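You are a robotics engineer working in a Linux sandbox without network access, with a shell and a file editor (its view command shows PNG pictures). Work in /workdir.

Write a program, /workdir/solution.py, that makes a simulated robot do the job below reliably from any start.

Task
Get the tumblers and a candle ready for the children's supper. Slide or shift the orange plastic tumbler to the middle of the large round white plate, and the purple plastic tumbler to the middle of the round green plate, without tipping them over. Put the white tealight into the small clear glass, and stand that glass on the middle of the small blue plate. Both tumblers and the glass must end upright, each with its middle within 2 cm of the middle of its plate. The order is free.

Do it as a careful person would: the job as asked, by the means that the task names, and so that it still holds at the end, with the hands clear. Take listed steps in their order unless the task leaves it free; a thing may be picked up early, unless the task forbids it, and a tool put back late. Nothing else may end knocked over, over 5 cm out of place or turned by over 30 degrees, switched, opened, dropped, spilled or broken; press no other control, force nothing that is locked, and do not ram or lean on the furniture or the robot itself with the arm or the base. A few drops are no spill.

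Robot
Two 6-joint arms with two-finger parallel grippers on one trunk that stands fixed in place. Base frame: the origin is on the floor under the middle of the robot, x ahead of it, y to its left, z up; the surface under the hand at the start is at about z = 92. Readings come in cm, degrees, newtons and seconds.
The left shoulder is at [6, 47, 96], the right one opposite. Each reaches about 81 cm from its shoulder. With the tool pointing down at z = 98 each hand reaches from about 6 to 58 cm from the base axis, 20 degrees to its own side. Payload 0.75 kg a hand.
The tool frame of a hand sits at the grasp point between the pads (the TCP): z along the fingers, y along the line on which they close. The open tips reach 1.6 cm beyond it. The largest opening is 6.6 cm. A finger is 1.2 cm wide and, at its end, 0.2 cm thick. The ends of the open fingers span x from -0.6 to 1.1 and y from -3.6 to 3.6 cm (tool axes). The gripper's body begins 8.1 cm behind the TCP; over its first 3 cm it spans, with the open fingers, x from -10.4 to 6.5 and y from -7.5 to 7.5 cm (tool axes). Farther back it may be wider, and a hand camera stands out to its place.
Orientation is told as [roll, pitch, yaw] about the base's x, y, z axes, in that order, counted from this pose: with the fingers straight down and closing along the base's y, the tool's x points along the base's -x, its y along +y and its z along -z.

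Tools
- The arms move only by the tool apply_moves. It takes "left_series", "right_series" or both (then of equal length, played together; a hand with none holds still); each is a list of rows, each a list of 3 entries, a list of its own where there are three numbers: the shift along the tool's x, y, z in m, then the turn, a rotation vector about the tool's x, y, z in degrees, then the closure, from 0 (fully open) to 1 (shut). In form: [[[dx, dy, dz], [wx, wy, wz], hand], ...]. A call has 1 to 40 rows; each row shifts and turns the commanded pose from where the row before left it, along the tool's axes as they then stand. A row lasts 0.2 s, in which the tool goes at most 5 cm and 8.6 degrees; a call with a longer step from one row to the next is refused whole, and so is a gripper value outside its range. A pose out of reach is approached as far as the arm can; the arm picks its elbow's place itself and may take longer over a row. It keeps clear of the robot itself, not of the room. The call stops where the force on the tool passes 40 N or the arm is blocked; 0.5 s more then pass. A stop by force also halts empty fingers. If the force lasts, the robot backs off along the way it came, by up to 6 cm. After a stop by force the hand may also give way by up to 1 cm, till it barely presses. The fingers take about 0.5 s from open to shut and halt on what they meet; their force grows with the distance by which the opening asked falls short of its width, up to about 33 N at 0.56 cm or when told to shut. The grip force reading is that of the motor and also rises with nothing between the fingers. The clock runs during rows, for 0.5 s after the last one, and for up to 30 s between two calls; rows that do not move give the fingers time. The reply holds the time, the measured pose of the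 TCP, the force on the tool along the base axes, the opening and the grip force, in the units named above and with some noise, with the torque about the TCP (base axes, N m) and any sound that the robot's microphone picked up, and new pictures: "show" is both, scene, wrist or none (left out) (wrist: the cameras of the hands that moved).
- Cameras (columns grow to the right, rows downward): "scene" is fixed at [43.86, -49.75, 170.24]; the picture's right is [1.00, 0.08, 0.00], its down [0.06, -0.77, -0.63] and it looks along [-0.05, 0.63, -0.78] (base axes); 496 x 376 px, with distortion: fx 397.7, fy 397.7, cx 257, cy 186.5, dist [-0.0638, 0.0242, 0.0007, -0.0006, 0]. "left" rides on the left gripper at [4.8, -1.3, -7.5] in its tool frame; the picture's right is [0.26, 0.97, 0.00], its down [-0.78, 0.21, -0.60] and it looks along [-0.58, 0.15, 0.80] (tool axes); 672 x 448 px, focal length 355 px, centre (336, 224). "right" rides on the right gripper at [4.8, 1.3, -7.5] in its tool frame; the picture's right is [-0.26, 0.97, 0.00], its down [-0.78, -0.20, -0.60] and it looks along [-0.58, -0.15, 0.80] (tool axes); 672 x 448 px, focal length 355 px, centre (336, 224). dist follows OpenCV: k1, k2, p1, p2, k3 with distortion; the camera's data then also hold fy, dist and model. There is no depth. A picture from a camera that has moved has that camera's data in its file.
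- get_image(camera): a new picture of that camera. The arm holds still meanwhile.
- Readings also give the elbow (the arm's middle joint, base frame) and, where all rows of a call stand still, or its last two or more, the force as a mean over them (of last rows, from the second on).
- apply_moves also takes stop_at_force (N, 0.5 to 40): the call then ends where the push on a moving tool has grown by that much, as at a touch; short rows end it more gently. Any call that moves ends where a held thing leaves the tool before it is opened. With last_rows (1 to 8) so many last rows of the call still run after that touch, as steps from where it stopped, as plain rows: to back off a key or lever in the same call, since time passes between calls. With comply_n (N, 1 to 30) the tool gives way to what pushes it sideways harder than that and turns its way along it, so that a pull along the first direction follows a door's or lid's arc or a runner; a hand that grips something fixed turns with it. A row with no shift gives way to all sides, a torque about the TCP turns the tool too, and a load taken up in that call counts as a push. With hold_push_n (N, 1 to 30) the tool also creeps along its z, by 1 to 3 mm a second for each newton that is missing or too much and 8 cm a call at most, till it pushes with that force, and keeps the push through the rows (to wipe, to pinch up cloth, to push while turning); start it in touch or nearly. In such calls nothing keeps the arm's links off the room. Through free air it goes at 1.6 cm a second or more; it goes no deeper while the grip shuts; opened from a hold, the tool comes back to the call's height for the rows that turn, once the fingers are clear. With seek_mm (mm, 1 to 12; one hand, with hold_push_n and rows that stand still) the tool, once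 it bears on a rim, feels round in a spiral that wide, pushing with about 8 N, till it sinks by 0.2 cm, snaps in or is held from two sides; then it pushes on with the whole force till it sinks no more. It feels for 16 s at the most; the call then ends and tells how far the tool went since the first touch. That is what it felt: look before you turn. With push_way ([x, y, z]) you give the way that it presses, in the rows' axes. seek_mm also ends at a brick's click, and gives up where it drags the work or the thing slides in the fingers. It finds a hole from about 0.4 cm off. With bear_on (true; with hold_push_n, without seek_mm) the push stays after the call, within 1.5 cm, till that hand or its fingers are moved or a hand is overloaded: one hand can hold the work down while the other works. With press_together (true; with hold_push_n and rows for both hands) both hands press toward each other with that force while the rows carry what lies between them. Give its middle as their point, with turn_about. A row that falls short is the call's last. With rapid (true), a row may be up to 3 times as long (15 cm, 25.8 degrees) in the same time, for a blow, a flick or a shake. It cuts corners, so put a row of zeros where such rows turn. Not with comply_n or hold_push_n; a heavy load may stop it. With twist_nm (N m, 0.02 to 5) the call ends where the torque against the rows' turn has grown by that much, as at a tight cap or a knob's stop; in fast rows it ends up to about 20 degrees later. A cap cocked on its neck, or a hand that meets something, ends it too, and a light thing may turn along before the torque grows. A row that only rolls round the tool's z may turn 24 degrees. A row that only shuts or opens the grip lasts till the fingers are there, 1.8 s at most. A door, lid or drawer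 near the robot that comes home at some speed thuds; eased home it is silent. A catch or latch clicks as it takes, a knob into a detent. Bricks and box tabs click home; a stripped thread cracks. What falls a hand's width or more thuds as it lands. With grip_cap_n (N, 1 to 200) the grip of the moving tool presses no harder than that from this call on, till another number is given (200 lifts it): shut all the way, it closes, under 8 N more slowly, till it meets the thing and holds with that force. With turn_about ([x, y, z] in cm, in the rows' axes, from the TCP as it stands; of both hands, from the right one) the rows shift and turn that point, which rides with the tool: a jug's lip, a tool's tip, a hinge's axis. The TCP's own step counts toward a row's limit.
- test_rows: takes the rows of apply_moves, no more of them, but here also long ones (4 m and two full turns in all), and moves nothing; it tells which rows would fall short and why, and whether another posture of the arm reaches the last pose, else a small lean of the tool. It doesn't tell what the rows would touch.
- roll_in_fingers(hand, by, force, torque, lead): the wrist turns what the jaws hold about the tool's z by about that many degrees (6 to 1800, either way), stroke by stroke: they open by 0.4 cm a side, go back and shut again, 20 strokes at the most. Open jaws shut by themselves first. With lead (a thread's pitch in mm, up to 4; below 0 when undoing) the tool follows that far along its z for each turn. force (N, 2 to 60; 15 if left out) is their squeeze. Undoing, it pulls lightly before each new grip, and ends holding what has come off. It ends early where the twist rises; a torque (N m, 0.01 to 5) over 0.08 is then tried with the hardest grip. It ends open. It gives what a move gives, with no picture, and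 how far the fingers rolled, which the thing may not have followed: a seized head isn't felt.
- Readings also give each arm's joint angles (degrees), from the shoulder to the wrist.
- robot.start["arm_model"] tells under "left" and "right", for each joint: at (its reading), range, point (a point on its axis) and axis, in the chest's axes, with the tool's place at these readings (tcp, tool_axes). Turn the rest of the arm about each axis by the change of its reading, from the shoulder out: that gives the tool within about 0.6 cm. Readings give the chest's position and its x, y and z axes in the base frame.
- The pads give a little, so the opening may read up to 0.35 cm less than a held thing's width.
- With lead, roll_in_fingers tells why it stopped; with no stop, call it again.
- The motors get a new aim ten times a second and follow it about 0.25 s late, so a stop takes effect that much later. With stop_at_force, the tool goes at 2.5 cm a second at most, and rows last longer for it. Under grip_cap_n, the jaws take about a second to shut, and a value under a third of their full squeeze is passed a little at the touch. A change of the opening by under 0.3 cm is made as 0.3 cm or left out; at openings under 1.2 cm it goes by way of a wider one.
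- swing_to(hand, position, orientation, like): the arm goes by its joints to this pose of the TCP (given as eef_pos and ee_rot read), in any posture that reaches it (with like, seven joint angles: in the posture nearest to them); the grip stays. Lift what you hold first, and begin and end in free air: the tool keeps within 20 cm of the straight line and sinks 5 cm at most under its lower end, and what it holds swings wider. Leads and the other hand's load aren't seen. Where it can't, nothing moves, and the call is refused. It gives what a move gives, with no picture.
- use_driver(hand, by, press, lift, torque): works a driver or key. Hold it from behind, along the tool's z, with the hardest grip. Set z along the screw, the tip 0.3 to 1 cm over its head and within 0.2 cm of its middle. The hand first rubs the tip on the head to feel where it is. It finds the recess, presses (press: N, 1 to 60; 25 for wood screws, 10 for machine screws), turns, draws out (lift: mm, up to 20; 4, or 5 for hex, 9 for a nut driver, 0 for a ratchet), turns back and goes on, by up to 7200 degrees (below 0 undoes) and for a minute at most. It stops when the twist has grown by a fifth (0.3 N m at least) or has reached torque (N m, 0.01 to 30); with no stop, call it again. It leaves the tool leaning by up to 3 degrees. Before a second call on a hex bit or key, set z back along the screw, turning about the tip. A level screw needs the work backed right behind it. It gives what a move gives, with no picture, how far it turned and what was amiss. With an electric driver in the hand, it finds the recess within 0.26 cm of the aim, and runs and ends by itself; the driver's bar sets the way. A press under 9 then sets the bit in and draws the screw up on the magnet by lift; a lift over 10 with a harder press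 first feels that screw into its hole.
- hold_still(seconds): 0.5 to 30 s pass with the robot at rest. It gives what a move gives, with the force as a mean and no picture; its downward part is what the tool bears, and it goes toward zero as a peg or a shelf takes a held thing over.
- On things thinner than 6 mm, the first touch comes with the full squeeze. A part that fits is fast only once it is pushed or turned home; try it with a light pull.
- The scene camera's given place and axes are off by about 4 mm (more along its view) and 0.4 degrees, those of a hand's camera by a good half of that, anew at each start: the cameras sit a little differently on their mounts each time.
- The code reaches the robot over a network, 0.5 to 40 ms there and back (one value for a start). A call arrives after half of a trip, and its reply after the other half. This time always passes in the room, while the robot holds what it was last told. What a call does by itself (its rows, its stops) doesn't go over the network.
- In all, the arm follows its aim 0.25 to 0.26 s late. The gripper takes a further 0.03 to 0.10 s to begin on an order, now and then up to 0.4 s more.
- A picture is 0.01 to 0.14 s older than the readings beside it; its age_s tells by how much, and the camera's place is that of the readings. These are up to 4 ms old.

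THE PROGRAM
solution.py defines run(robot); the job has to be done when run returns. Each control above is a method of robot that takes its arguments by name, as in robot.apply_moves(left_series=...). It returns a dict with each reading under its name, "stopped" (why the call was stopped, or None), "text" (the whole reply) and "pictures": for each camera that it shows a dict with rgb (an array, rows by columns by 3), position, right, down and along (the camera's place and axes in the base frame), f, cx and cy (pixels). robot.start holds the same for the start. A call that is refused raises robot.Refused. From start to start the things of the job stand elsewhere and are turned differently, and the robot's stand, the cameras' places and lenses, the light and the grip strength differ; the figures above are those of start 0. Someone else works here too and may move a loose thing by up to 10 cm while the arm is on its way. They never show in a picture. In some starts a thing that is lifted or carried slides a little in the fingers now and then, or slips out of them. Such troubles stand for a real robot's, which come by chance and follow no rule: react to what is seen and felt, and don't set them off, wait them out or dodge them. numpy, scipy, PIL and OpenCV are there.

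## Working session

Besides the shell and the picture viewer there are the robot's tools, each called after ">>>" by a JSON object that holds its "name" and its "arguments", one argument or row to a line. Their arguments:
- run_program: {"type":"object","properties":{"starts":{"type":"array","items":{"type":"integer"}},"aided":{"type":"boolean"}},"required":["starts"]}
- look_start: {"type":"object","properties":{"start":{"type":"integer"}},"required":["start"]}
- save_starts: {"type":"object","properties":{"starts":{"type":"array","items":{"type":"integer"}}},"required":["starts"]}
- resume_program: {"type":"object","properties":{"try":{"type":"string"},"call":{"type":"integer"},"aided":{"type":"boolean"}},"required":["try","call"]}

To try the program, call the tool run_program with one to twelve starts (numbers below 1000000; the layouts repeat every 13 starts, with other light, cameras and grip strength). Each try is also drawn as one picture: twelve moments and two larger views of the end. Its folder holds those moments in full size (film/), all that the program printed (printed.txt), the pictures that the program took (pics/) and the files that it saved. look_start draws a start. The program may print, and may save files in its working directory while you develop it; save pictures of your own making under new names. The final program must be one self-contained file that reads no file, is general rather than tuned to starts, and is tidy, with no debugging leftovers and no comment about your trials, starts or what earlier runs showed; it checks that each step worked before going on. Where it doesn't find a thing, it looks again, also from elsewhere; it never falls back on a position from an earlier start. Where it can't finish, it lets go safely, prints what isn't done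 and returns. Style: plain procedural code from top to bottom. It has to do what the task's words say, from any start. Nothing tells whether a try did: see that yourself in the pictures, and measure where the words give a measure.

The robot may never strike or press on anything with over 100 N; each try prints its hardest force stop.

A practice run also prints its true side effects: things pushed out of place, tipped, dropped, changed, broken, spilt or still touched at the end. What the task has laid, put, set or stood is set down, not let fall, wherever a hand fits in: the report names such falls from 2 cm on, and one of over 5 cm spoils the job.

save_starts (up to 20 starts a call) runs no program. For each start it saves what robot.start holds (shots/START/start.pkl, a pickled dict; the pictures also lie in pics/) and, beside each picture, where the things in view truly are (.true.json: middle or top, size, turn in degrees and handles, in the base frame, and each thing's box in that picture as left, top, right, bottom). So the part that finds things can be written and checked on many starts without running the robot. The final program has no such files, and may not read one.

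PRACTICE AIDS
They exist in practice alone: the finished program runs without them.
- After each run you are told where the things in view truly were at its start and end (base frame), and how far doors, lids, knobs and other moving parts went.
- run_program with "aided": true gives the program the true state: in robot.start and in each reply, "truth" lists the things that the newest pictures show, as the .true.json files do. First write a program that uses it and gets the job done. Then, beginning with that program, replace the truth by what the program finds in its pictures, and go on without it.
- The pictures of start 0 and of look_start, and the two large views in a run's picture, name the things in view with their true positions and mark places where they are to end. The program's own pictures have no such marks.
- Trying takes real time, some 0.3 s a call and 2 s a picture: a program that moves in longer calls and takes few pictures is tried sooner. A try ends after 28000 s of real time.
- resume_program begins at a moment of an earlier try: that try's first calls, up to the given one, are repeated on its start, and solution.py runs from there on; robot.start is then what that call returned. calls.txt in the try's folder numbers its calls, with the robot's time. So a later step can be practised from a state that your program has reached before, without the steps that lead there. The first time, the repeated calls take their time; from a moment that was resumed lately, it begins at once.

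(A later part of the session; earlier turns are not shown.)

View /workdir/dev/m.png

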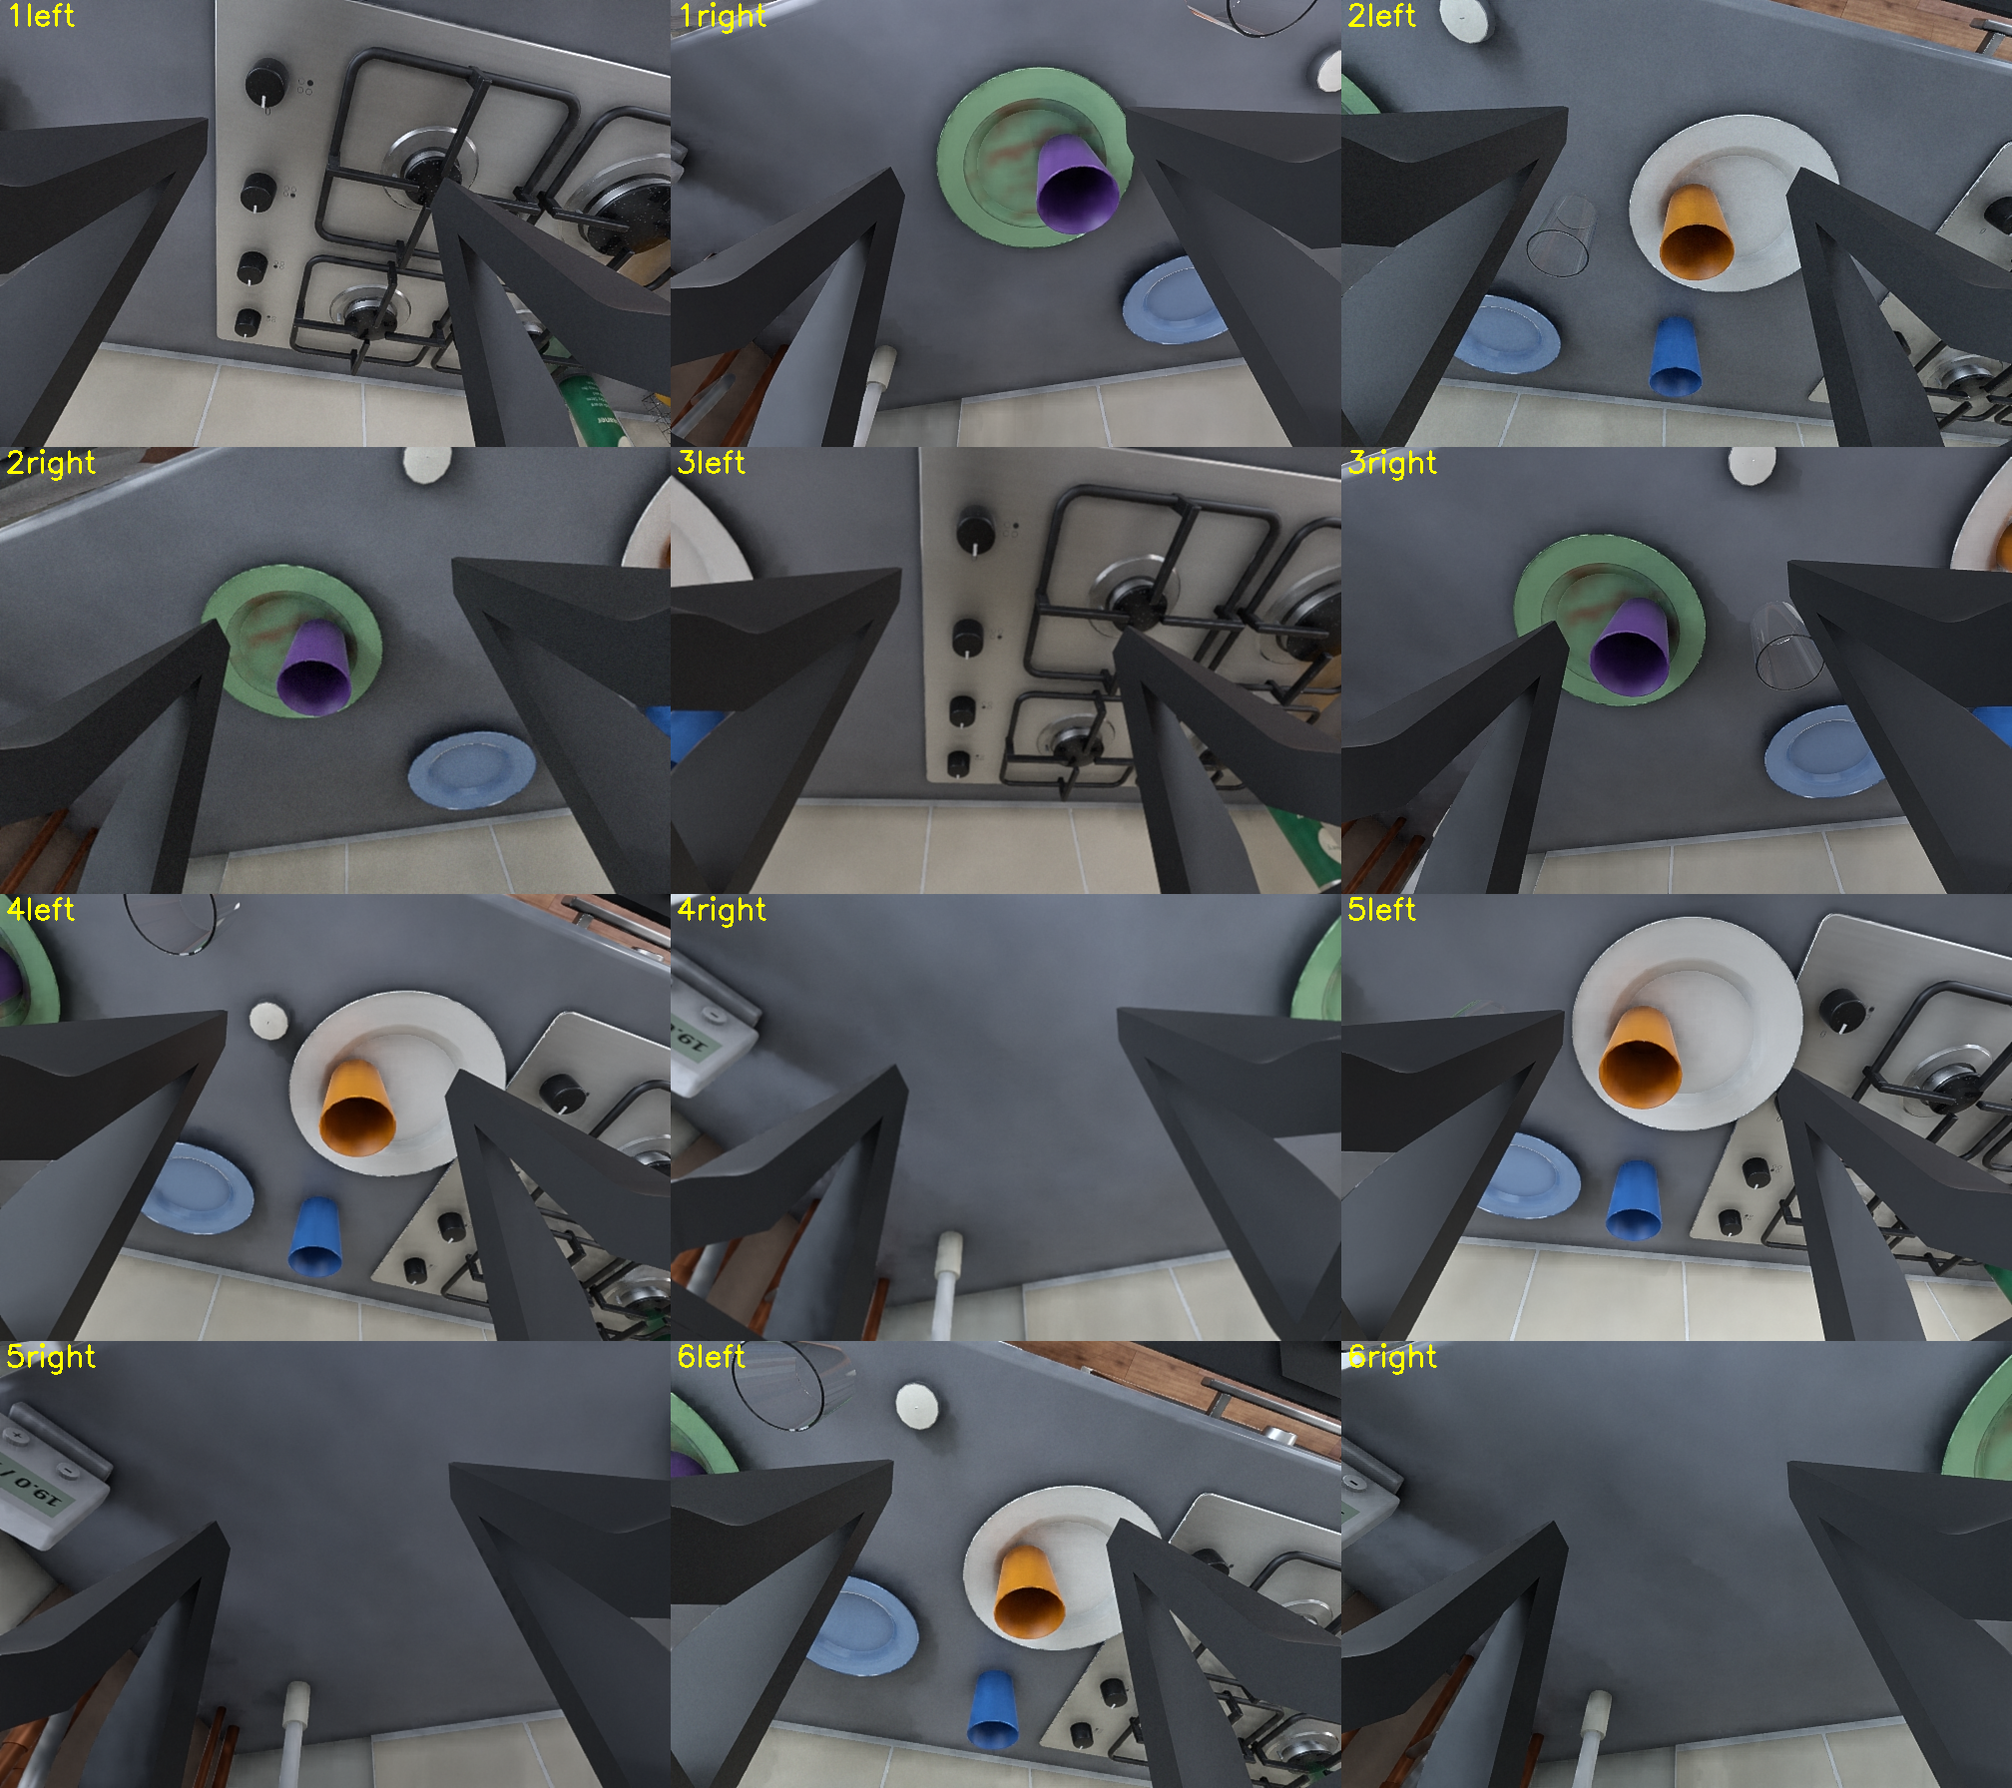

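```bash
cd /workdir; cat > solution.py <<'EOF'
import os, sys, pickle, time
import numpy as np, cv2
from scipy.spatial.transform import Rotation as Rot
R0=np.diag([-1.,1,-1])
def pose(r,h):
    return np.array(r[h+'_eef_pos'],float), Rot.from_euler('xyz',r[h+'_ee_rot'],degrees=True).as_matrix()@R0
def run(robot):
    print(os.getcwd(), sys.version, os.path.exists('/workdir/dev'), os.listdir('.'))
    print([m for m in dir(robot) if not m.startswith('_')])
    log=[robot.start]
    cmd={h:pose(robot.start,h) for h in('left','right')}
    grip={'left':0,'right':0}
    def go(h,p,R,g=None,show=None,**kw):
        if g is not None: grip[h]=g
        p=np.array(p,float)
        p0,Ra=cmd[h]
        w=Rot.from_matrix(Ra.T@R).as_rotvec()
        n=int(max(1,np.ceil(np.linalg.norm(p-p0)/3),np.ceil(np.degrees(np.linalg.norm(w))/8)))
        rows=[];Rc=Ra
        for i in range(n):
            rows.append([list(Rc.T@(p-p0)/n/100),list(np.degrees(w)/n),grip[h]])
            Rc=Rc@Rot.from_rotvec(w/n).as_matrix()
        if show: kw['show']=show
        r=robot.apply_moves(**{h+'_series':rows},**kw)
        cmd[h]=(p,R)
        pm,Rm=pose(r,h)
        print(h,'cmd',p,'err',np.round(pm-p,2),np.round(Rot.from_matrix(Rm@R.T).as_rotvec(degrees=True),1),'F',r[h+'_force'],'open',r[h+'_opening'],r[h+'_gripper_force'],r['stopped'],r['time'],r[h+'_joint angles'])
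        r['cmd']=dict(cmd); log.append(r)
        return r
    E=lambda *a: Rot.from_euler('xyz',a,degrees=True).as_matrix()@R0
    for g in (0.25,0.5,0.75,1.0,0.0):
        r=go('right',*cmd['right'],g=g,show='wrist')
    print(r['text'])
    for g in (0.5,1.0,0.0):
        r=go('left',*cmd['left'],g=g,show='wrist')
    for p in ([30,-12,118],[35,-12,118],[35,-17,118],[35,-17,112],[35,-17,118],[35,-12,118],[30,-12,118]):
        go('right',p,E(0,0,0),show='wrist')
    go('left',[30,8,118],E(0,0,0),g=0.42)
    go('right',[28,-14,118],E(0,0,0))
    go('right',[28,-14,118],E(0,0,70))
    go('right',[28,-12,118],E(0,-50,90),show='wrist')
    go('left',[30,8,118],E(0,0,-90))
    r=robot.get_image(camera='right'); log.append(r); print(r['text'])
    go('left',[30,8,118],E(0,0,-45))
    r=robot.get_image(camera='right'); log.append(r)
    r=robot.test_rows(right_series=[[[0,0,0.6],[0,0,0],0]]); print(r)
    pickle.dump(log,open('log.pkl','wb'))
EOF
```

```text
(no output)
```

>>> {"name": "run_program", "arguments": {
  "starts": [0],
  "aided": true
}}

```text
start 0: the program ran to its end; ended at 25 s after 24 calls; force stops 0; side effects: none; picture: runs/002_start0/film.png
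truly, at the start (base frame, cm): orange beaker middle [43.9, 22.5, 96.8], turned -90.0 degrees; plate5 top [43.9, 27.0, 92.5], turned -90.0 degrees; purple beaker middle [43.9, -13.7, 96.8], turned -90.0 degrees; dirty plate top [43.9, -17.0, 92.5], turned -90.0 degrees; tealight middle [41.4, 9.6, 92.7], turned 168.0 degrees; juice glass middle [42.0, -2.2, 96.0], turned -76.0 degrees; side plate4 top [65.2, 3.1, 92.5], turned -86.0 degrees; dinner plate middle [43.9, 27.0, 93.1], turned -90.0 degrees; green plate middle [43.9, -17.0, 93.1], turned -90.0 degrees; gas hob front left knob middle [40.5, 51.5, 94.0], turned to 0.0 degrees (shut 0.0, open 160.0); blue beaker middle [65.9, 25.0, 96.3], turned -90.0 degrees
truly, at the end (base frame, cm): orange beaker middle [43.9, 22.5, 96.8], turned -90.0 degrees; plate5 top [43.9, 27.0, 92.5], turned -90.0 degrees; purple beaker middle [43.9, -13.7, 96.8], turned -90.0 degrees; dirty plate top [43.9, -17.0, 92.5], turned -90.0 degrees; tealight middle [41.4, 9.6, 92.7], turned 168.0 degrees; juice glass middle [42.0, -2.2, 96.0], turned -76.0 degrees; side plate4 top [65.2, 3.1, 92.5], turned -86.0 degrees; dinner plate middle [43.9, 27.0, 93.1], turned -90.0 degrees; green plate middle [43.9, -17.0, 93.1], turned -90.0 degrees; blue beaker middle [65.9, 25.0, 96.3], turned -90.0 degrees; side plate middle [65.2, 3.1, 93.1], turned -86.0 degrees
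truly, parts that move: gas hob front left knob turns from 0 (shut) to 160 (open) degrees: 0 at the start, 0 to 0 on the way, 0 at the end
9]
right cmd [ 28. -14. 118.] err [-3.74  0.23 -0.68] [-0.5  0.3  0.1] F [10.0, 15.4, 13.2] open 6.56 0.1 None 16.4 [61.2, 9.8, 0.0, 55.1, 0.1, 115.8, 61.1]
right cmd [ 28. -14. 118.] err [-4.    0.2  -0.65] [-0.6  0.4 -0.2] F [6.6, 12.3, 9.9] open 6.56 0.2 None 18.8 [61.5, 9.6, 0.0, 55.3, 0.1, 115.9, -8.4]
right cmd [ 28. -12. 118.] err [-3.95  0.07 -0.46] [-0.9  0.3  0.3] F [7.6, 8.9, 7.4] open 6.56 0.0 None 20.7 [47.6, -16.3, 0.0, 98.3, 35.4, 62.8, -49.0]
left cmd [ 30.   8. 118.] err [0.09 4.21 0.44] [-0.4 -0.3  0.3] F [2.4, -1.8, 6.2] open 3.88 0.0 None 23.6 [55.4, 24.4, 0.0, 29.8, -0.1, 125.4, -34.4]
taken
left cmd [ 30.   8. 118.] err [0.12 4.08 0.14] [ 0.1 -0.  -0.4] F [3.1, -3.0, 4.2] open 3.88 0.1 None 25.4 [55.4, 24.9, 0.0, 29.6, -0.1, 125.6, 9.9]
{'stopped': None, 'text': 'right hand would fall short: row 1 (row 1: joint 2 at its end (1 is at the shoulder); short by 10.7 cm and 0.0 degrees; no clear posture reaches the last pose from here)', 'right hand would fall short': 'row 1 (row 1: joint 2 at its end (1 is at the shoulder); short by 10.7 cm and 0.0 degrees; no clear posture reaches the last pose from here)', 'truth': [{'name': 'orange beaker', 'centre': [43.9, 22.5, 96.8], 'size': [7.0, 6.7, 8.5], 'yaw': -90.0, 'tilt': 0, 'foot_top_z': [92.5, 101.0]}, {'name': 'plate5', 'top': [43.9, 27.0, 92.5], 'size': [11.1, 11.1], 'yaw': -90.0}, {'name': 'purple beaker', 'centre': [43.9, -13.7, 96.8], 'size': [7.0, 6.7, 8.5], 'yaw': -90.0, 'tilt': 0, 'foot_top_z': [92.5, 101.0]}, {'name': 'dirty plate', 'top': [43.9, -17.0, 92.5], 'size': [9.6, 9.6], 'yaw': -90.0}, {'name': 'tealight', 'centre': [41.4, 9.6, 92.7], 'size': [3.8, 3.7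, 1.5], 'yaw': 168.0, 'tilt': 0, 'foot_top_z': [92.0, 93.5]}, {'name': 'juice glass', 'centre': [42.0, -2.2, 96.0], 'size': [6.0, 5.8, 8.0], 'yaw': -76.0, 'tilt': 0, 'foot_top_z': [92.0, 100.0]}, {'name': 'side plate4', 'top': [65.2, 3.1, 92.5], 'size': [8.3, 8.3], 'yaw': -86.0}, {'name': 'dinner plate', 'centre': [43.9, 27.0, 93.1], 'size': [23.0, 23.0, 2.2], 'yaw': -90.0, 'tilt': 0, 'foot_top_z': [92.0, 94.2]}, {'name': 'green plate', 'centre': [43.9, -17.0, 93.1], 'size': [20.0, 20.0, 2.2], 'yaw': -90.0, 'tilt': 0, 'foot_top_z': [92.0, 94.2]}, {'name': 'blue beaker', 'centre': [65.9, 25.0, 96.3], 'size': [7.0, 6.7, 8.5], 'yaw': -90.0, 'tilt': 0, 'foot_top_z': [92.0, 100.5]}, {'name': 'side plate', 'centre': [65.2, 3.1, 93.1], 'size': [17.6, 17.6, 2.2], 'yaw': -86.0, 'tilt': 0, 'foot_top_z': [92.0, 94.2]}], 'pictures': {}}
```

```bash
cd /workdir; ls -R runs/002_start0 | head -80; cat runs/002_start0/printed.txt | cut -c1-600 | head -60; cat runs/002_start0/calls.txt | cut -c1-200
```

```text
runs/002_start0:
calls.txt
film
film.png
log.pkl
pics
printed.txt
solution.py

runs/002_start0/film:
00_0s.png
01_0s.png
02_6s.png
03_6s.png
04_12s.png
05_12s.png
06_19s.png
07_19s.png
08_25s.png
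09_25s.png
10_25s.png
11_25s.png

runs/002_start0/pics:
000_left.json
000_left.png
000_right.json
000_right.png
000_scene.json
000_scene.png
001_right.json
001_right.png
002_right.json
002_right.png
003_right.json
003_right.png
004_right.json
004_right.png
005_right.json
005_right.png
006_left.json
006_left.png
008_left.json
008_left.png
009_left.json
009_left.png
010_right.json
010_right.png
011_right.json
011_right.png
012_right.json
012_right.png
013_right.json
013_right.png
015_right.json
015_right.png
016_right.json
016_right.png
017_right.json
017_right.png
022_right.json
022_right.png
024_right.json
024_right.png
027_right.json
027_right.png
/workdir/runs/002_start0 3.13.15 (main, Aug  5 2026, 12:25:43) [GCC 15.3.0] True ['.link', 'solution.py', 'printed.txt', 'pics']
['Refused', 'start']
right cmd [ 26.37 -12.14 118.64] err [-0.01  0.01  0.  ] [0. 0. 0.] F [0.3, -1.8, -1.3] open 5.0 0.0 None 0.8 [59.7, 19.0, 0.0, 38.4, 0.0, 123.4, 59.7]
right cmd [ 26.37 -12.14 118.64] err [-0.02  0.02  0.  ] [ 0.   0.1 -0. ] F [-0.9, -1.8, -1.5] open 3.3 0.0 None 1.7 [59.7, 19.0, 0.0, 38.4, 0.1, 123.4, 59.7]
right cmd [ 26.37 -12.14 118.64] err [-0.03  0.02 -0.02] [-0.   0.1  0.1] F [5.4, 10.9, 11.1] open 1.7 0.1 None 2.7 [59.7, 18.9, 0.0, 38.5, 0.1, 123.4, 59.7]
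right cmd [ 26.37 -12.14 118.64] err [-0.02  0.01 -0.02] [ 0.   0.1 -0. ] F [1.4, 4.7, 5.2] open 0.0 26.1 None 3.4 [59.7, 18.9, 0.0, 38.5, 0.1, 123.4, 59.7]
right cmd [ 26.37 -12.14 118.64] err [ 0.01  0.04 -0.04] [ 0.   0.1 -0. ] F [-1.2, -2.4, -3.5] open 6.56 0.0 None 4.6 [59.7, 18.9, 0.0, 38.6, 0.1, 123.2, 59.7]
time: 4.6
left_eef_pos: [30.42, 18.18, 118.68]
left_ee_rot: [0.4, 0.5, -0.3]
left_force: [3.8, -4.1, 5.5]
left_mean force: [3.69, -4.32, 6.19]
left_wrist_torque: [0.21, 0.11, 0.02]
left_opening: 6.6
left_gripper_force: 0.0
left_joint angles: [49.7, 11.2, 0.0, 50.2, 0.1, 119.3, 49.4]
left_elbow: [13.62, 38.08, 124.3]
right_eef_pos: [26.38, -12.1, 118.6]
right_ee_rot: [-0.6, 0.4, 0.0]
right_force: [-1.2, -2.4, -3.5]
right_mean force: [1.22, 2.61, 1.86]
right_wrist_torque: [0.22, -0.26, -0.04]
right_opening: 6.56
right_gripper_force: 0.0
right_joint angles: [59.7, 18.9, 0.0, 38.6, 0.1, 123.2, 59.7]
right_elbow: [13.68, -33.68, 122.41]
right joints allow a turn about the tool's z of: [110.0, -230.0]
chest position: [-0.01, -0.0, 95.98]
chest axes: [[1.0, 0.0, 0.0], [0.0, 1.0, 0.0], [0.0, 0.0, 1.0]]
left cmd [ 30.45  18.19 118.73] err [-0.04 -0.02 -0.03] [-0.1  0.1 -0.1] F [-7.0, 7.0, -10.3] open 3.3 0.1 None 5.7 [49.7, 11.2, 0.0, 50.2, 0.2, 119.3, 49.4]
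left cmd [ 30.45  18.19 118.73] err [-0.01  0.   -0.03] [-0.1  0.  -0.1] F [2.8, -2.4, 5.3] open 0.0 26.1 None 6.7 [49.7, 11.2, 0.0, 50.1, 0.1, 119.3, 49.4]
left cmd [ 30.45  18.19 118.73] err [-0.04 -0.02 -0.02] [-0.2  0.1 -0.1] F [-7.3, 7.4, -9.9] open 6.56 0.0 None 7.8 [49.7, 11.2, 0.0, 50.1, 0.2, 119.3, 49.4]
right cmd [ 30. -12. 118.] err [-0.19 -0.22  0.28] [ 0.3 -0.1 -0.1] F [-13.4, -17.3, -17.1] open 6.56 0.0 None 8.9 [55.6, 23.5, 0.0, 31.7, 0.1, 124.6, 55.6]
right cmd [ 35. -12. 118.] err [-4.27 -0.18  0.28] [ 0.3 -0.1 -0.1] F [-12.9, -15.7, -15.9] open 6.56 0.2 None 9.7 [54.6, 26.0, 0.0, 27.3, 0.1, 126.3, 54.7]
right cmd [ 35. -17. 118.] err [-3.93  0.28 -0.88] [-1.   0.9  0. ] F [12.6, 16.5, 14.8] open 6.56 0.1 None 10.6 [50.3, 13.8, 0.0, 49.8, 0.1, 117.8, 50.4]
right cmd [ 35. -17. 112.] err [-3.88  0.12 -0.69] [-0.8  0.8  0. ] F [11.0, 14.8, 8.3] open 6.56 0.0 None 11.6 [50.1, 8.5, 0.0, 69.0, 0.2, 103.7, 50.2]
right cmd [ 35. -17. 118.] err [-4.25 -0.41 -0.07] [ 0.3 -0.2 -0.1] F [-10.5, -12.2, -13.9] open 6.56 0.1 None 12.5 [50.0, 11.4, 0.0, 51.5, 0.1, 116.8, 50.1]
right cmd [ 35. -12. 118.] err [-4.11 -0.37  0.1 ] [ 0.3 -0.2  0. ] F [-12.5, -18.4, -18.4] open 6.56 0.1 None 13.5 [54.2, 25.1, 0.0, 29.3, 0.1, 125.2, 54.3]
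right cmd [ 30. -12. 118.] err [-3.74  0.23 -0.9 ] [-0.9  0.6  0. ] F [12.2, 18.5, 15.3] open 6.56 0.0 None 14.6 [60.0, 17.3, 0.0, 44.5, 0.1, 119.4, 60.0]
left cmd [ 30.   8. 118.] err [0.08 4.27 0.43] [-0.3 -0.3 -0.3] F [-11.1, 18.0, -18.4] open 3.88 0.0 None 15.7 [55.3, 24.2, 0.0, 30.1, -0.1, 125.2, 54.9]
right cmd [ 28. -14. 118.] err [-3.74  0.23 -0.68] [-0.5  0.3  0.1] F [10.0, 15.4, 13.2] open 6.56 0.1 None 16.4 [61.2, 9.8, 0.0, 55.1, 0.1, 115.8, 61.1]
right cmd [ 28. -14. 118.] err [-4.    0.2  -0.65] [-0.6  0.4 -0.2] F [6.6, 12.3, 9.9] open 6.56 0.2 None 18.8 [61.5, 9.6, 0.0, 55.3, 0.1, 115.9, -8.4]
right cmd [ 28. -12. 118.] err [-3.95  0.07 -0.46] [-0.9  0.3  0.3] F [7.6, 8.9, 7.4] open 6.56 0.0 None 20.7 [47.6, -16.3, 0.0, 98.3, 35.4, 62.8, -49.0]
left cmd [ 30.   8. 118.] err [0.09 4.21 0.44] [-0.4 -0.3  0.3] F [2.4, -1.8, 6.2] open 3.88 0.0 None 23.6 [55.4, 24.4, 0.0, 29.8, -0.1, 125.4, -34.4]
taken
left cmd [ 30.   8. 118.] err [0.12 4.08 0.14] [ 0.1 -0.  -0.4] F [3.1, -3.0, 4.2] open 3.88 0.1 None 25.4 [55.4, 24.9, 0.0, 29.6, -0.1, 125.6, 9.9]
{'stopped': None, 'text': 'right hand would fall short: row 1 (row 1: joint 2 at its end (1 is at the shoulder); short by 10.7 cm and 0.0 degrees; no clear posture reaches the last pose from here)', 'right hand would fall short': 'row 1 (row 1: joint 2 at its end (1 is at the shoulder); short by 10.7 cm and 0.0 degrees; no clear posture reaches the last pose from here)', 'truth': [{'name': 'orange beaker', 'centre': [43.9, 22.5, 96.8], 'size': [7.0, 6.7, 8.5], 'yaw': -90.0, 'tilt': 0, 'foot_top_z': [92.5, 101.0]}, {'name': 'plate5', 'top': [43.9, 27.0, 92.5], 'size': [11.1, 11.1], 'yaw': -90.0
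1 0.8 s apply_moves
2 1.7 s apply_moves
3 2.7 s apply_moves
4 3.4 s apply_moves
5 4.6 s apply_moves
6 5.7 s apply_moves
7 6.7 s apply_moves
8 7.8 s apply_moves
9 8.9 s apply_moves
10 9.7 s apply_moves
11 10.6 s apply_moves
12 11.6 s apply_moves
13 12.5 s apply_moves
14 13.5 s apply_moves
15 14.6 s apply_moves
16 15.7 s apply_moves
17 16.4 s apply_moves
18 18.8 s apply_moves
19 20.7 s apply_moves
20 23.6 s apply_moves
21 23.7 s get_image
22 25.4 s apply_moves
23 25.4 s get_image
24 25.5 s test_rows
```

View /workdir/runs/002_start0/film.png

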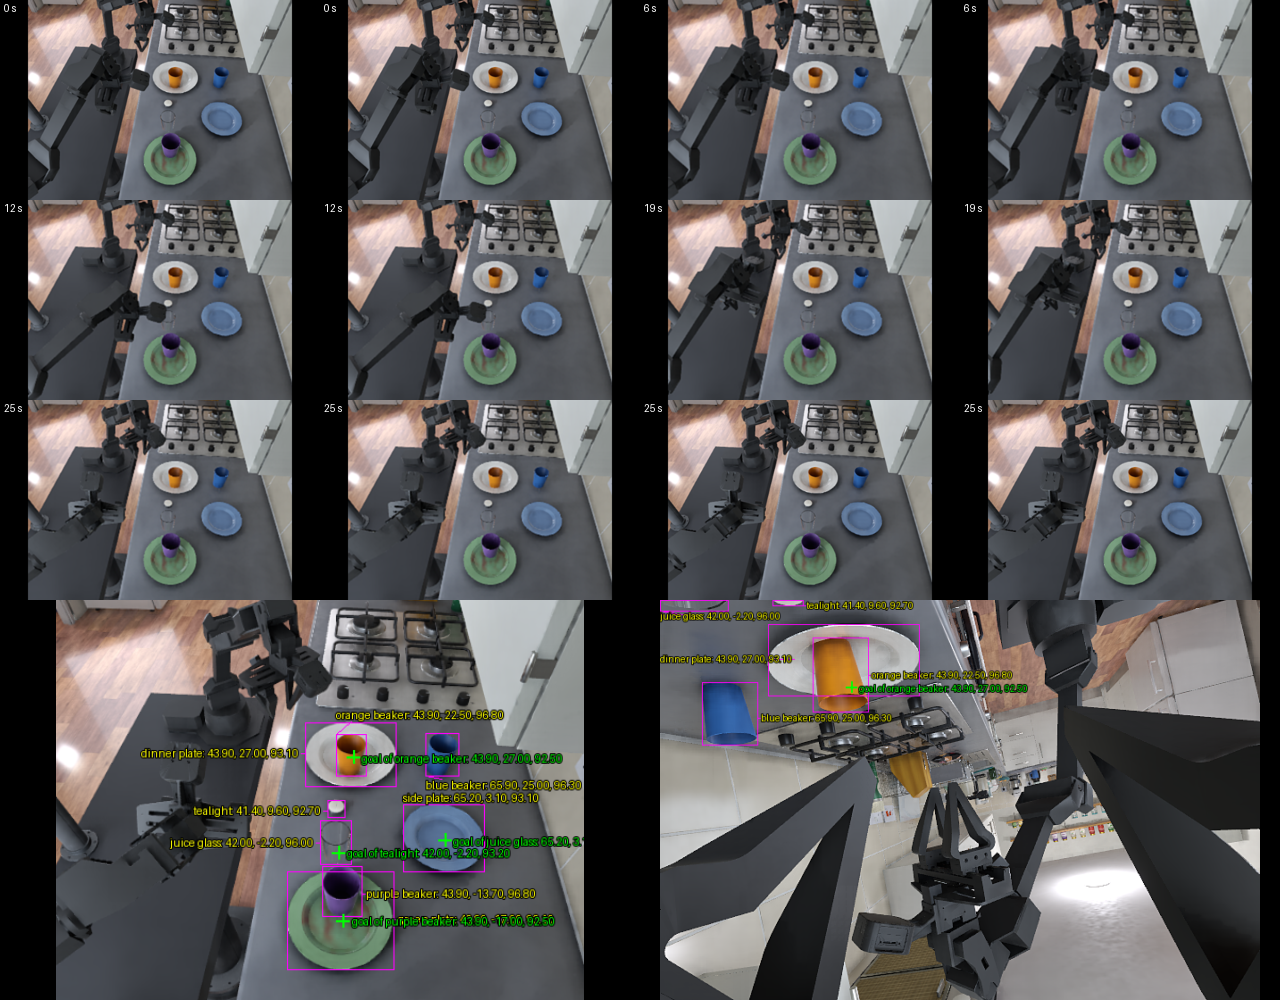

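```bash
cd /workdir; python3 -c "
import cv2,numpy as np
d='runs/002_start0/pics/'
ims=[cv2.imread(d+f'{n:03d}_right.png') for n in (22,24,27)]
ims=[cv2.resize(cv2.LUT(i[150:448,180:480],(255*(np.arange(256)/255)**0.6).astype('uint8')),None,fx=2.2,fy=2.2,interpolation=cv2.INTER_CUBIC)[::-1,::-1] for i in ims]
cv2.imwrite('dev/m.png',np.hstack(ims))
ims=[cv2.imread(d+f'{n:03d}_right.png') for n in (0,1,2,3,4)]+[cv2.imread(d+'008_left.png')]
cv2.imwrite('dev/m2.png',np.vstack([np.hstack(ims[:3]),np.hstack(ims[3:])]))
"
```

```text
(no output)
```

View /workdir/dev/m.png

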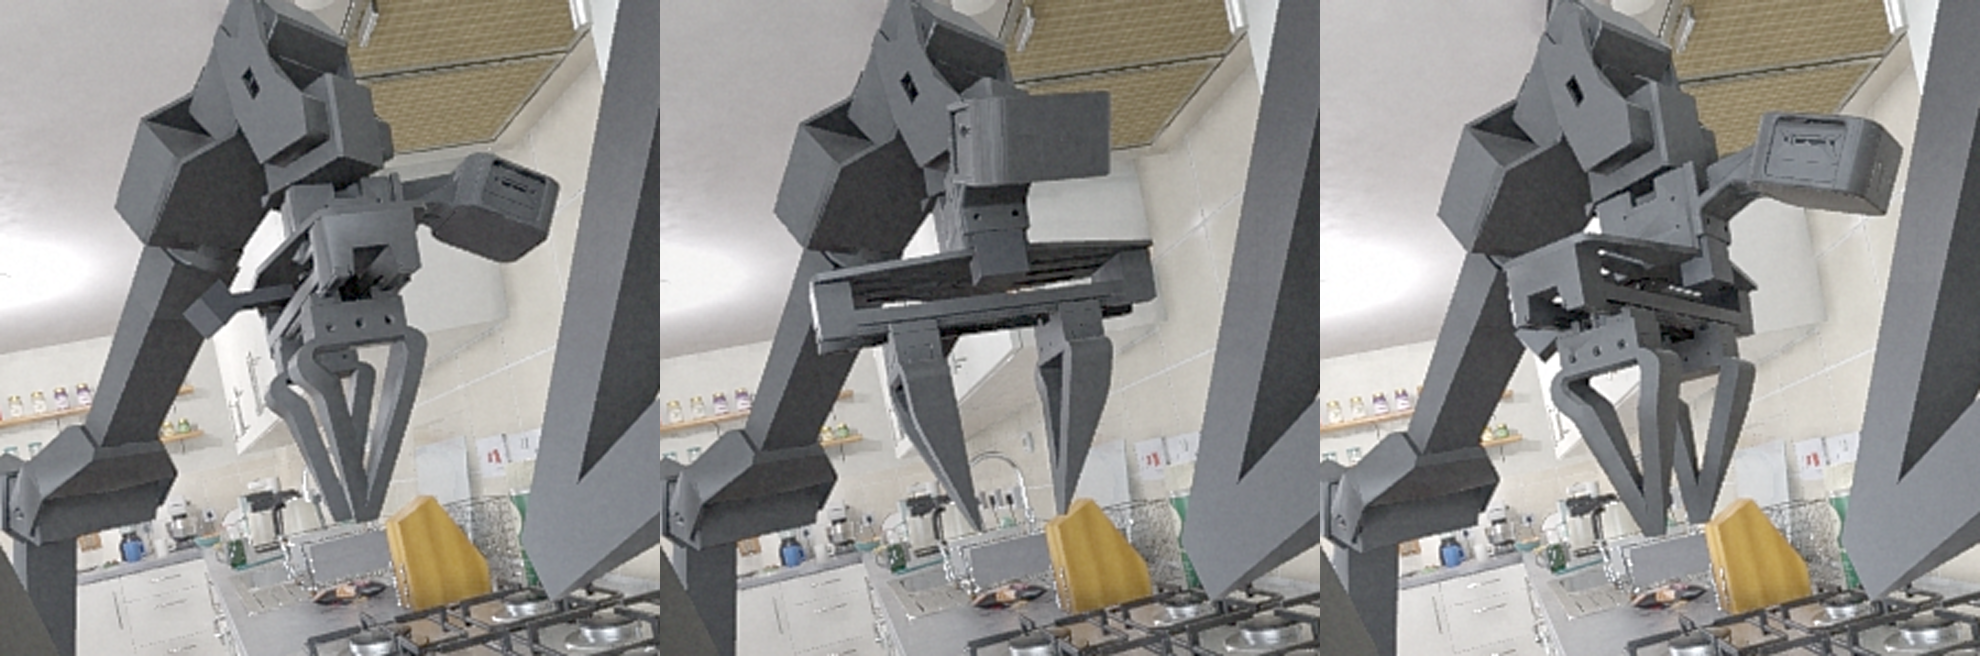

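View /workdir/dev/m2.png

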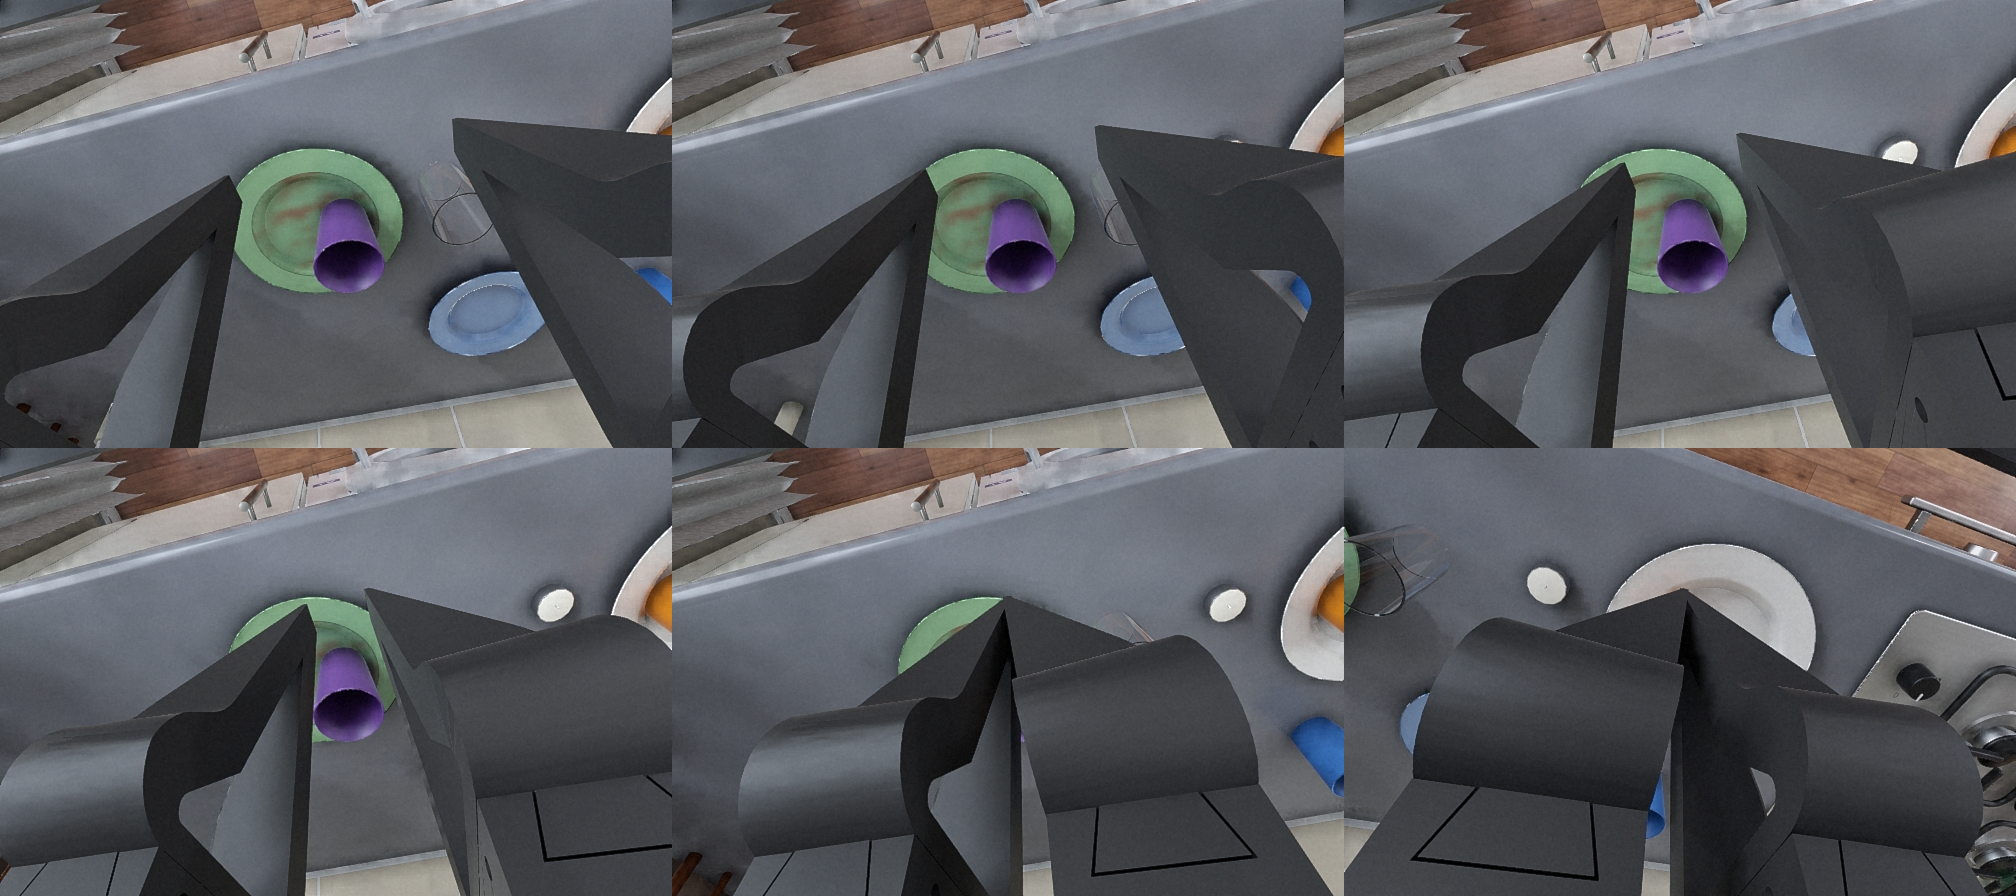

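```bash
cd /workdir; python3 -c "
import pickle,numpy as np,json,glob,cv2,collections
S=collections.defaultdict(set)
for f in glob.glob('shots/*/pics/*.true.json'):
    for t in json.load(open(f))['things']:
        if 'size' in t: S[t['name']].add((tuple(t['size']),tuple(t.get('foot_top_z',[]))))
for k,v in S.items(): print(k,v)
def crop(i,c,x,y,s=75):
    im=pickle.load(open(f'shots/{i}/start.pkl','rb'))['pictures'][c]['rgb']
    im=np.pad(im,((s,s),(s,s),(0,0)))
    return cv2.resize(im[y:y+2*s,x:x+2*s],(600,600),interpolation=cv2.INTER_CUBIC)
a=[crop(2,'left',220,235),crop(6,'left',120,50),crop(6,'left',247,65,40),crop(2,'left',355,235),crop(1,'right',400,185),crop(2,'right',472,322)]
cv2.imwrite('dev/m.png',np.vstack([np.hstack(a[:3]),np.hstack(a[3:])])[...,::-1])
"
```

```text
orange beaker {((7.0, 6.7, 8.5), (92.5, 101.0))}
purple beaker {((7.0, 6.7, 8.5), (92.5, 101.0))}
tealight {((3.8, 3.7, 1.5), (92.0, 93.5))}
juice glass {((6.0, 5.8, 8.0), (92.0, 100.0))}
side plate4 {((8.3, 8.3), ())}
green plate {((20.0, 20.0, 2.2), (92.0, 94.2))}
dinner plate {((23.0, 23.0, 2.2), (92.0, 94.2))}
side plate {((17.6, 17.6, 2.2), (92.0, 94.2))}
plate5 {((11.1, 11.1), ())}
dirty plate {((9.6, 9.6), ())}
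room thermostat {((10.0, 5.5, 9.5), (92.0, 101.5))}
blue beaker {((7.0, 6.7, 8.5), (92.0, 100.5))}
```

View /workdir/dev/m.png

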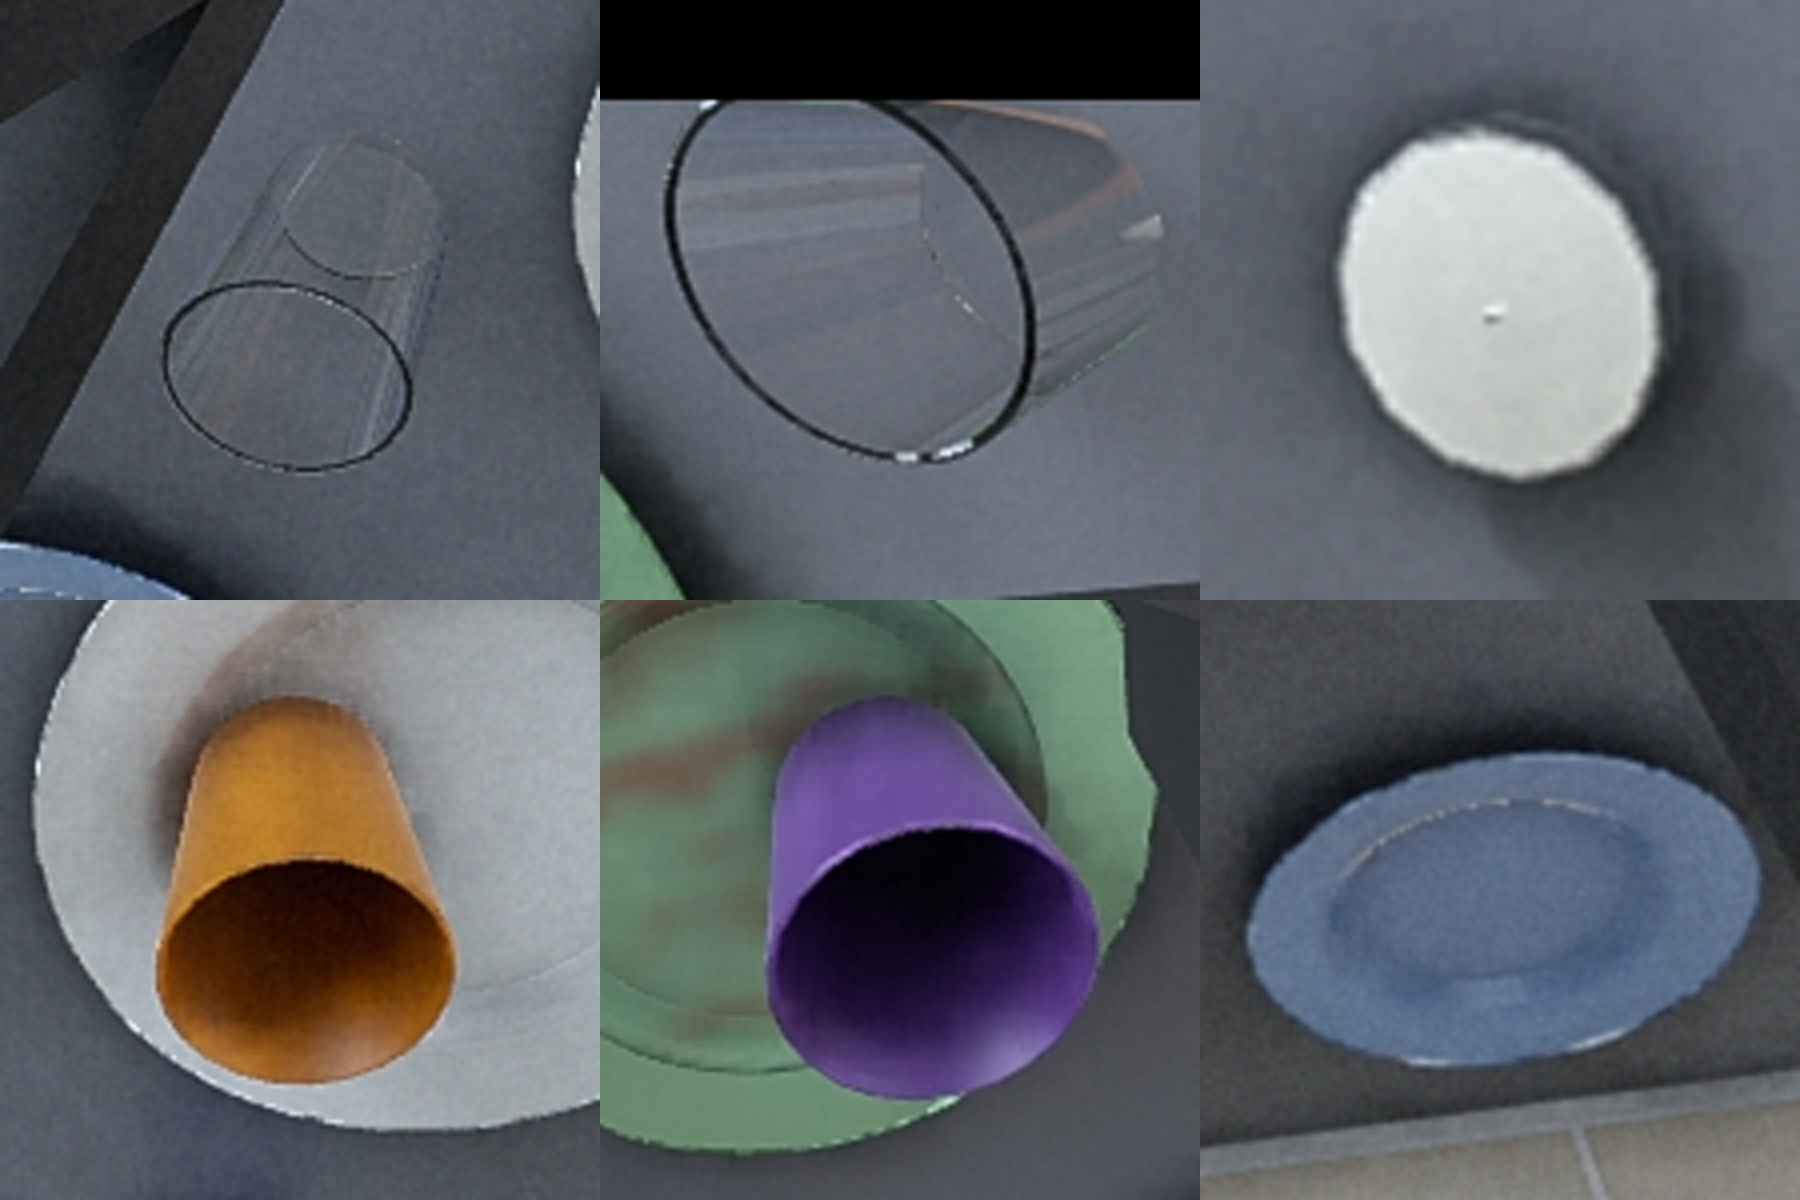

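```bash
cd /workdir; cat > dev/tools.py <<'EOF'
import pickle,json,glob,numpy as np,cv2
from scipy.spatial.transform import Rotation as Rot
NAMES={'orange beaker':'orange','purple beaker':'purple','tealight':'tealight','juice glass':'glass','side plate4':'blue','side plate':'blue','green plate':'green','dirty plate':'green','dinner plate':'white','plate5':'white','blue beaker':'spare'}
def truth_of(things,T=None):
    T={} if T is None else T
    for t in things:
        n=NAMES.get(t['name'])
        if n: T[n]=np.array(t.get('centre',t.get('top')),float)
    return T
def load(i):
    s=pickle.load(open(f'/workdir/shots/{i}/start.pkl','rb'))
    T={}
    for j in range(i%13,400,13):
      for f in glob.glob(f'/workdir/shots/{j}/pics/*.true.json'): truth_of(json.load(open(f))['things'],T)
    if 'spare' not in T: T['spare']=np.array([T['white'][0]+22,T['white'][1]-2,96.3])
    return s,T
def cam(p):
    R=np.array([p['right'],p['down'],p['along']],float).T
    u,_,v=np.linalg.svd(R)
    return np.array(p['position'],float),u@v
def proj(p,X,c=None):
    o,R=c or cam(p)
    q=(X-o)@R
    z=np.maximum(q[...,2],1e-3)
    x,y=q[...,0]/z,q[...,1]/z
    if 'dist' in p:
        k1,k2,p1,p2,k3=p['dist'];r2=x*x+y*y;k=1+k1*r2+k2*r2*r2+k3*r2**3
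        x,y=x*k+2*p1*x*y+p2*(r2+2*x*x),y*k+p1*(r2+2*y*y)+2*p2*x*y
    return np.stack([x*p['f']+p['cx'],y*p.get('fy',p['f'])+p['cy']],-1)
def ring(c,r,z,n=72):
    a=np.linspace(0,2*np.pi,n,endpoint=False)
    return np.stack([c[0]+r*np.cos(a),c[1]+r*np.sin(a),z+0*a],-1)
def circles(T):
    C=[]
    for n,c in T.items():
        if n in('orange','purple','spare'): C+=[(n,c,3.5,c[2]+4.25),(n,c,2.7,c[2]-4.25)]
        elif n=='glass': C+=[(n,c,3,c[2]+4),(n,c,2.5,c[2]-4)]
        elif n=='tealight': C+=[(n,c,1.9,c[2]+.75)]
        else: C+=[(n,c,{'white':11.5,'green':10,'blue':8.8}[n],94.2)]
    return C
def overlay(p,T,c=None,k=1):
    im=cv2.resize(p['rgb'],None,fx=k,fy=k,interpolation=cv2.INTER_CUBIC)
    for n,cc,r,z in circles(T):
        for u in proj(p,ring(cc,r,z),c):
            if np.abs(u).max()<2000: cv2.circle(im,tuple(int(round(v)) for v in (u*k-.5)),1,(255,255,0),-1)
    return im
def mosaic(ims,nc,f='/workdir/dev/m.png'):
    H=max(i.shape[0] for i in ims);W=max(i.shape[1] for i in ims)
    ims=[np.pad(i,((0,H-i.shape[0]),(0,W-i.shape[1]),(0,0))) for i in ims]
    while len(ims)%nc: ims.append(ims[0]*0)
    cv2.imwrite(f,np.vstack([np.hstack(ims[r:r+nc]) for r in range(0,len(ims),nc)])[...,::-1])
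EOF
cd dev; python3 -c "
from tools import *
ims=[]
for i,c in [(0,'left'),(0,'right'),(1,'right'),(2,'left'),(2,'right'),(3,'right'),(4,'left'),(5,'left'),(6,'left'),(7,'right'),(8,'right'),(1,'scene')]:
    s,T=load(i); ims.append(overlay(s['pictures'][c],T))
mosaic(ims,3)
"
```

```text
(no output)
```

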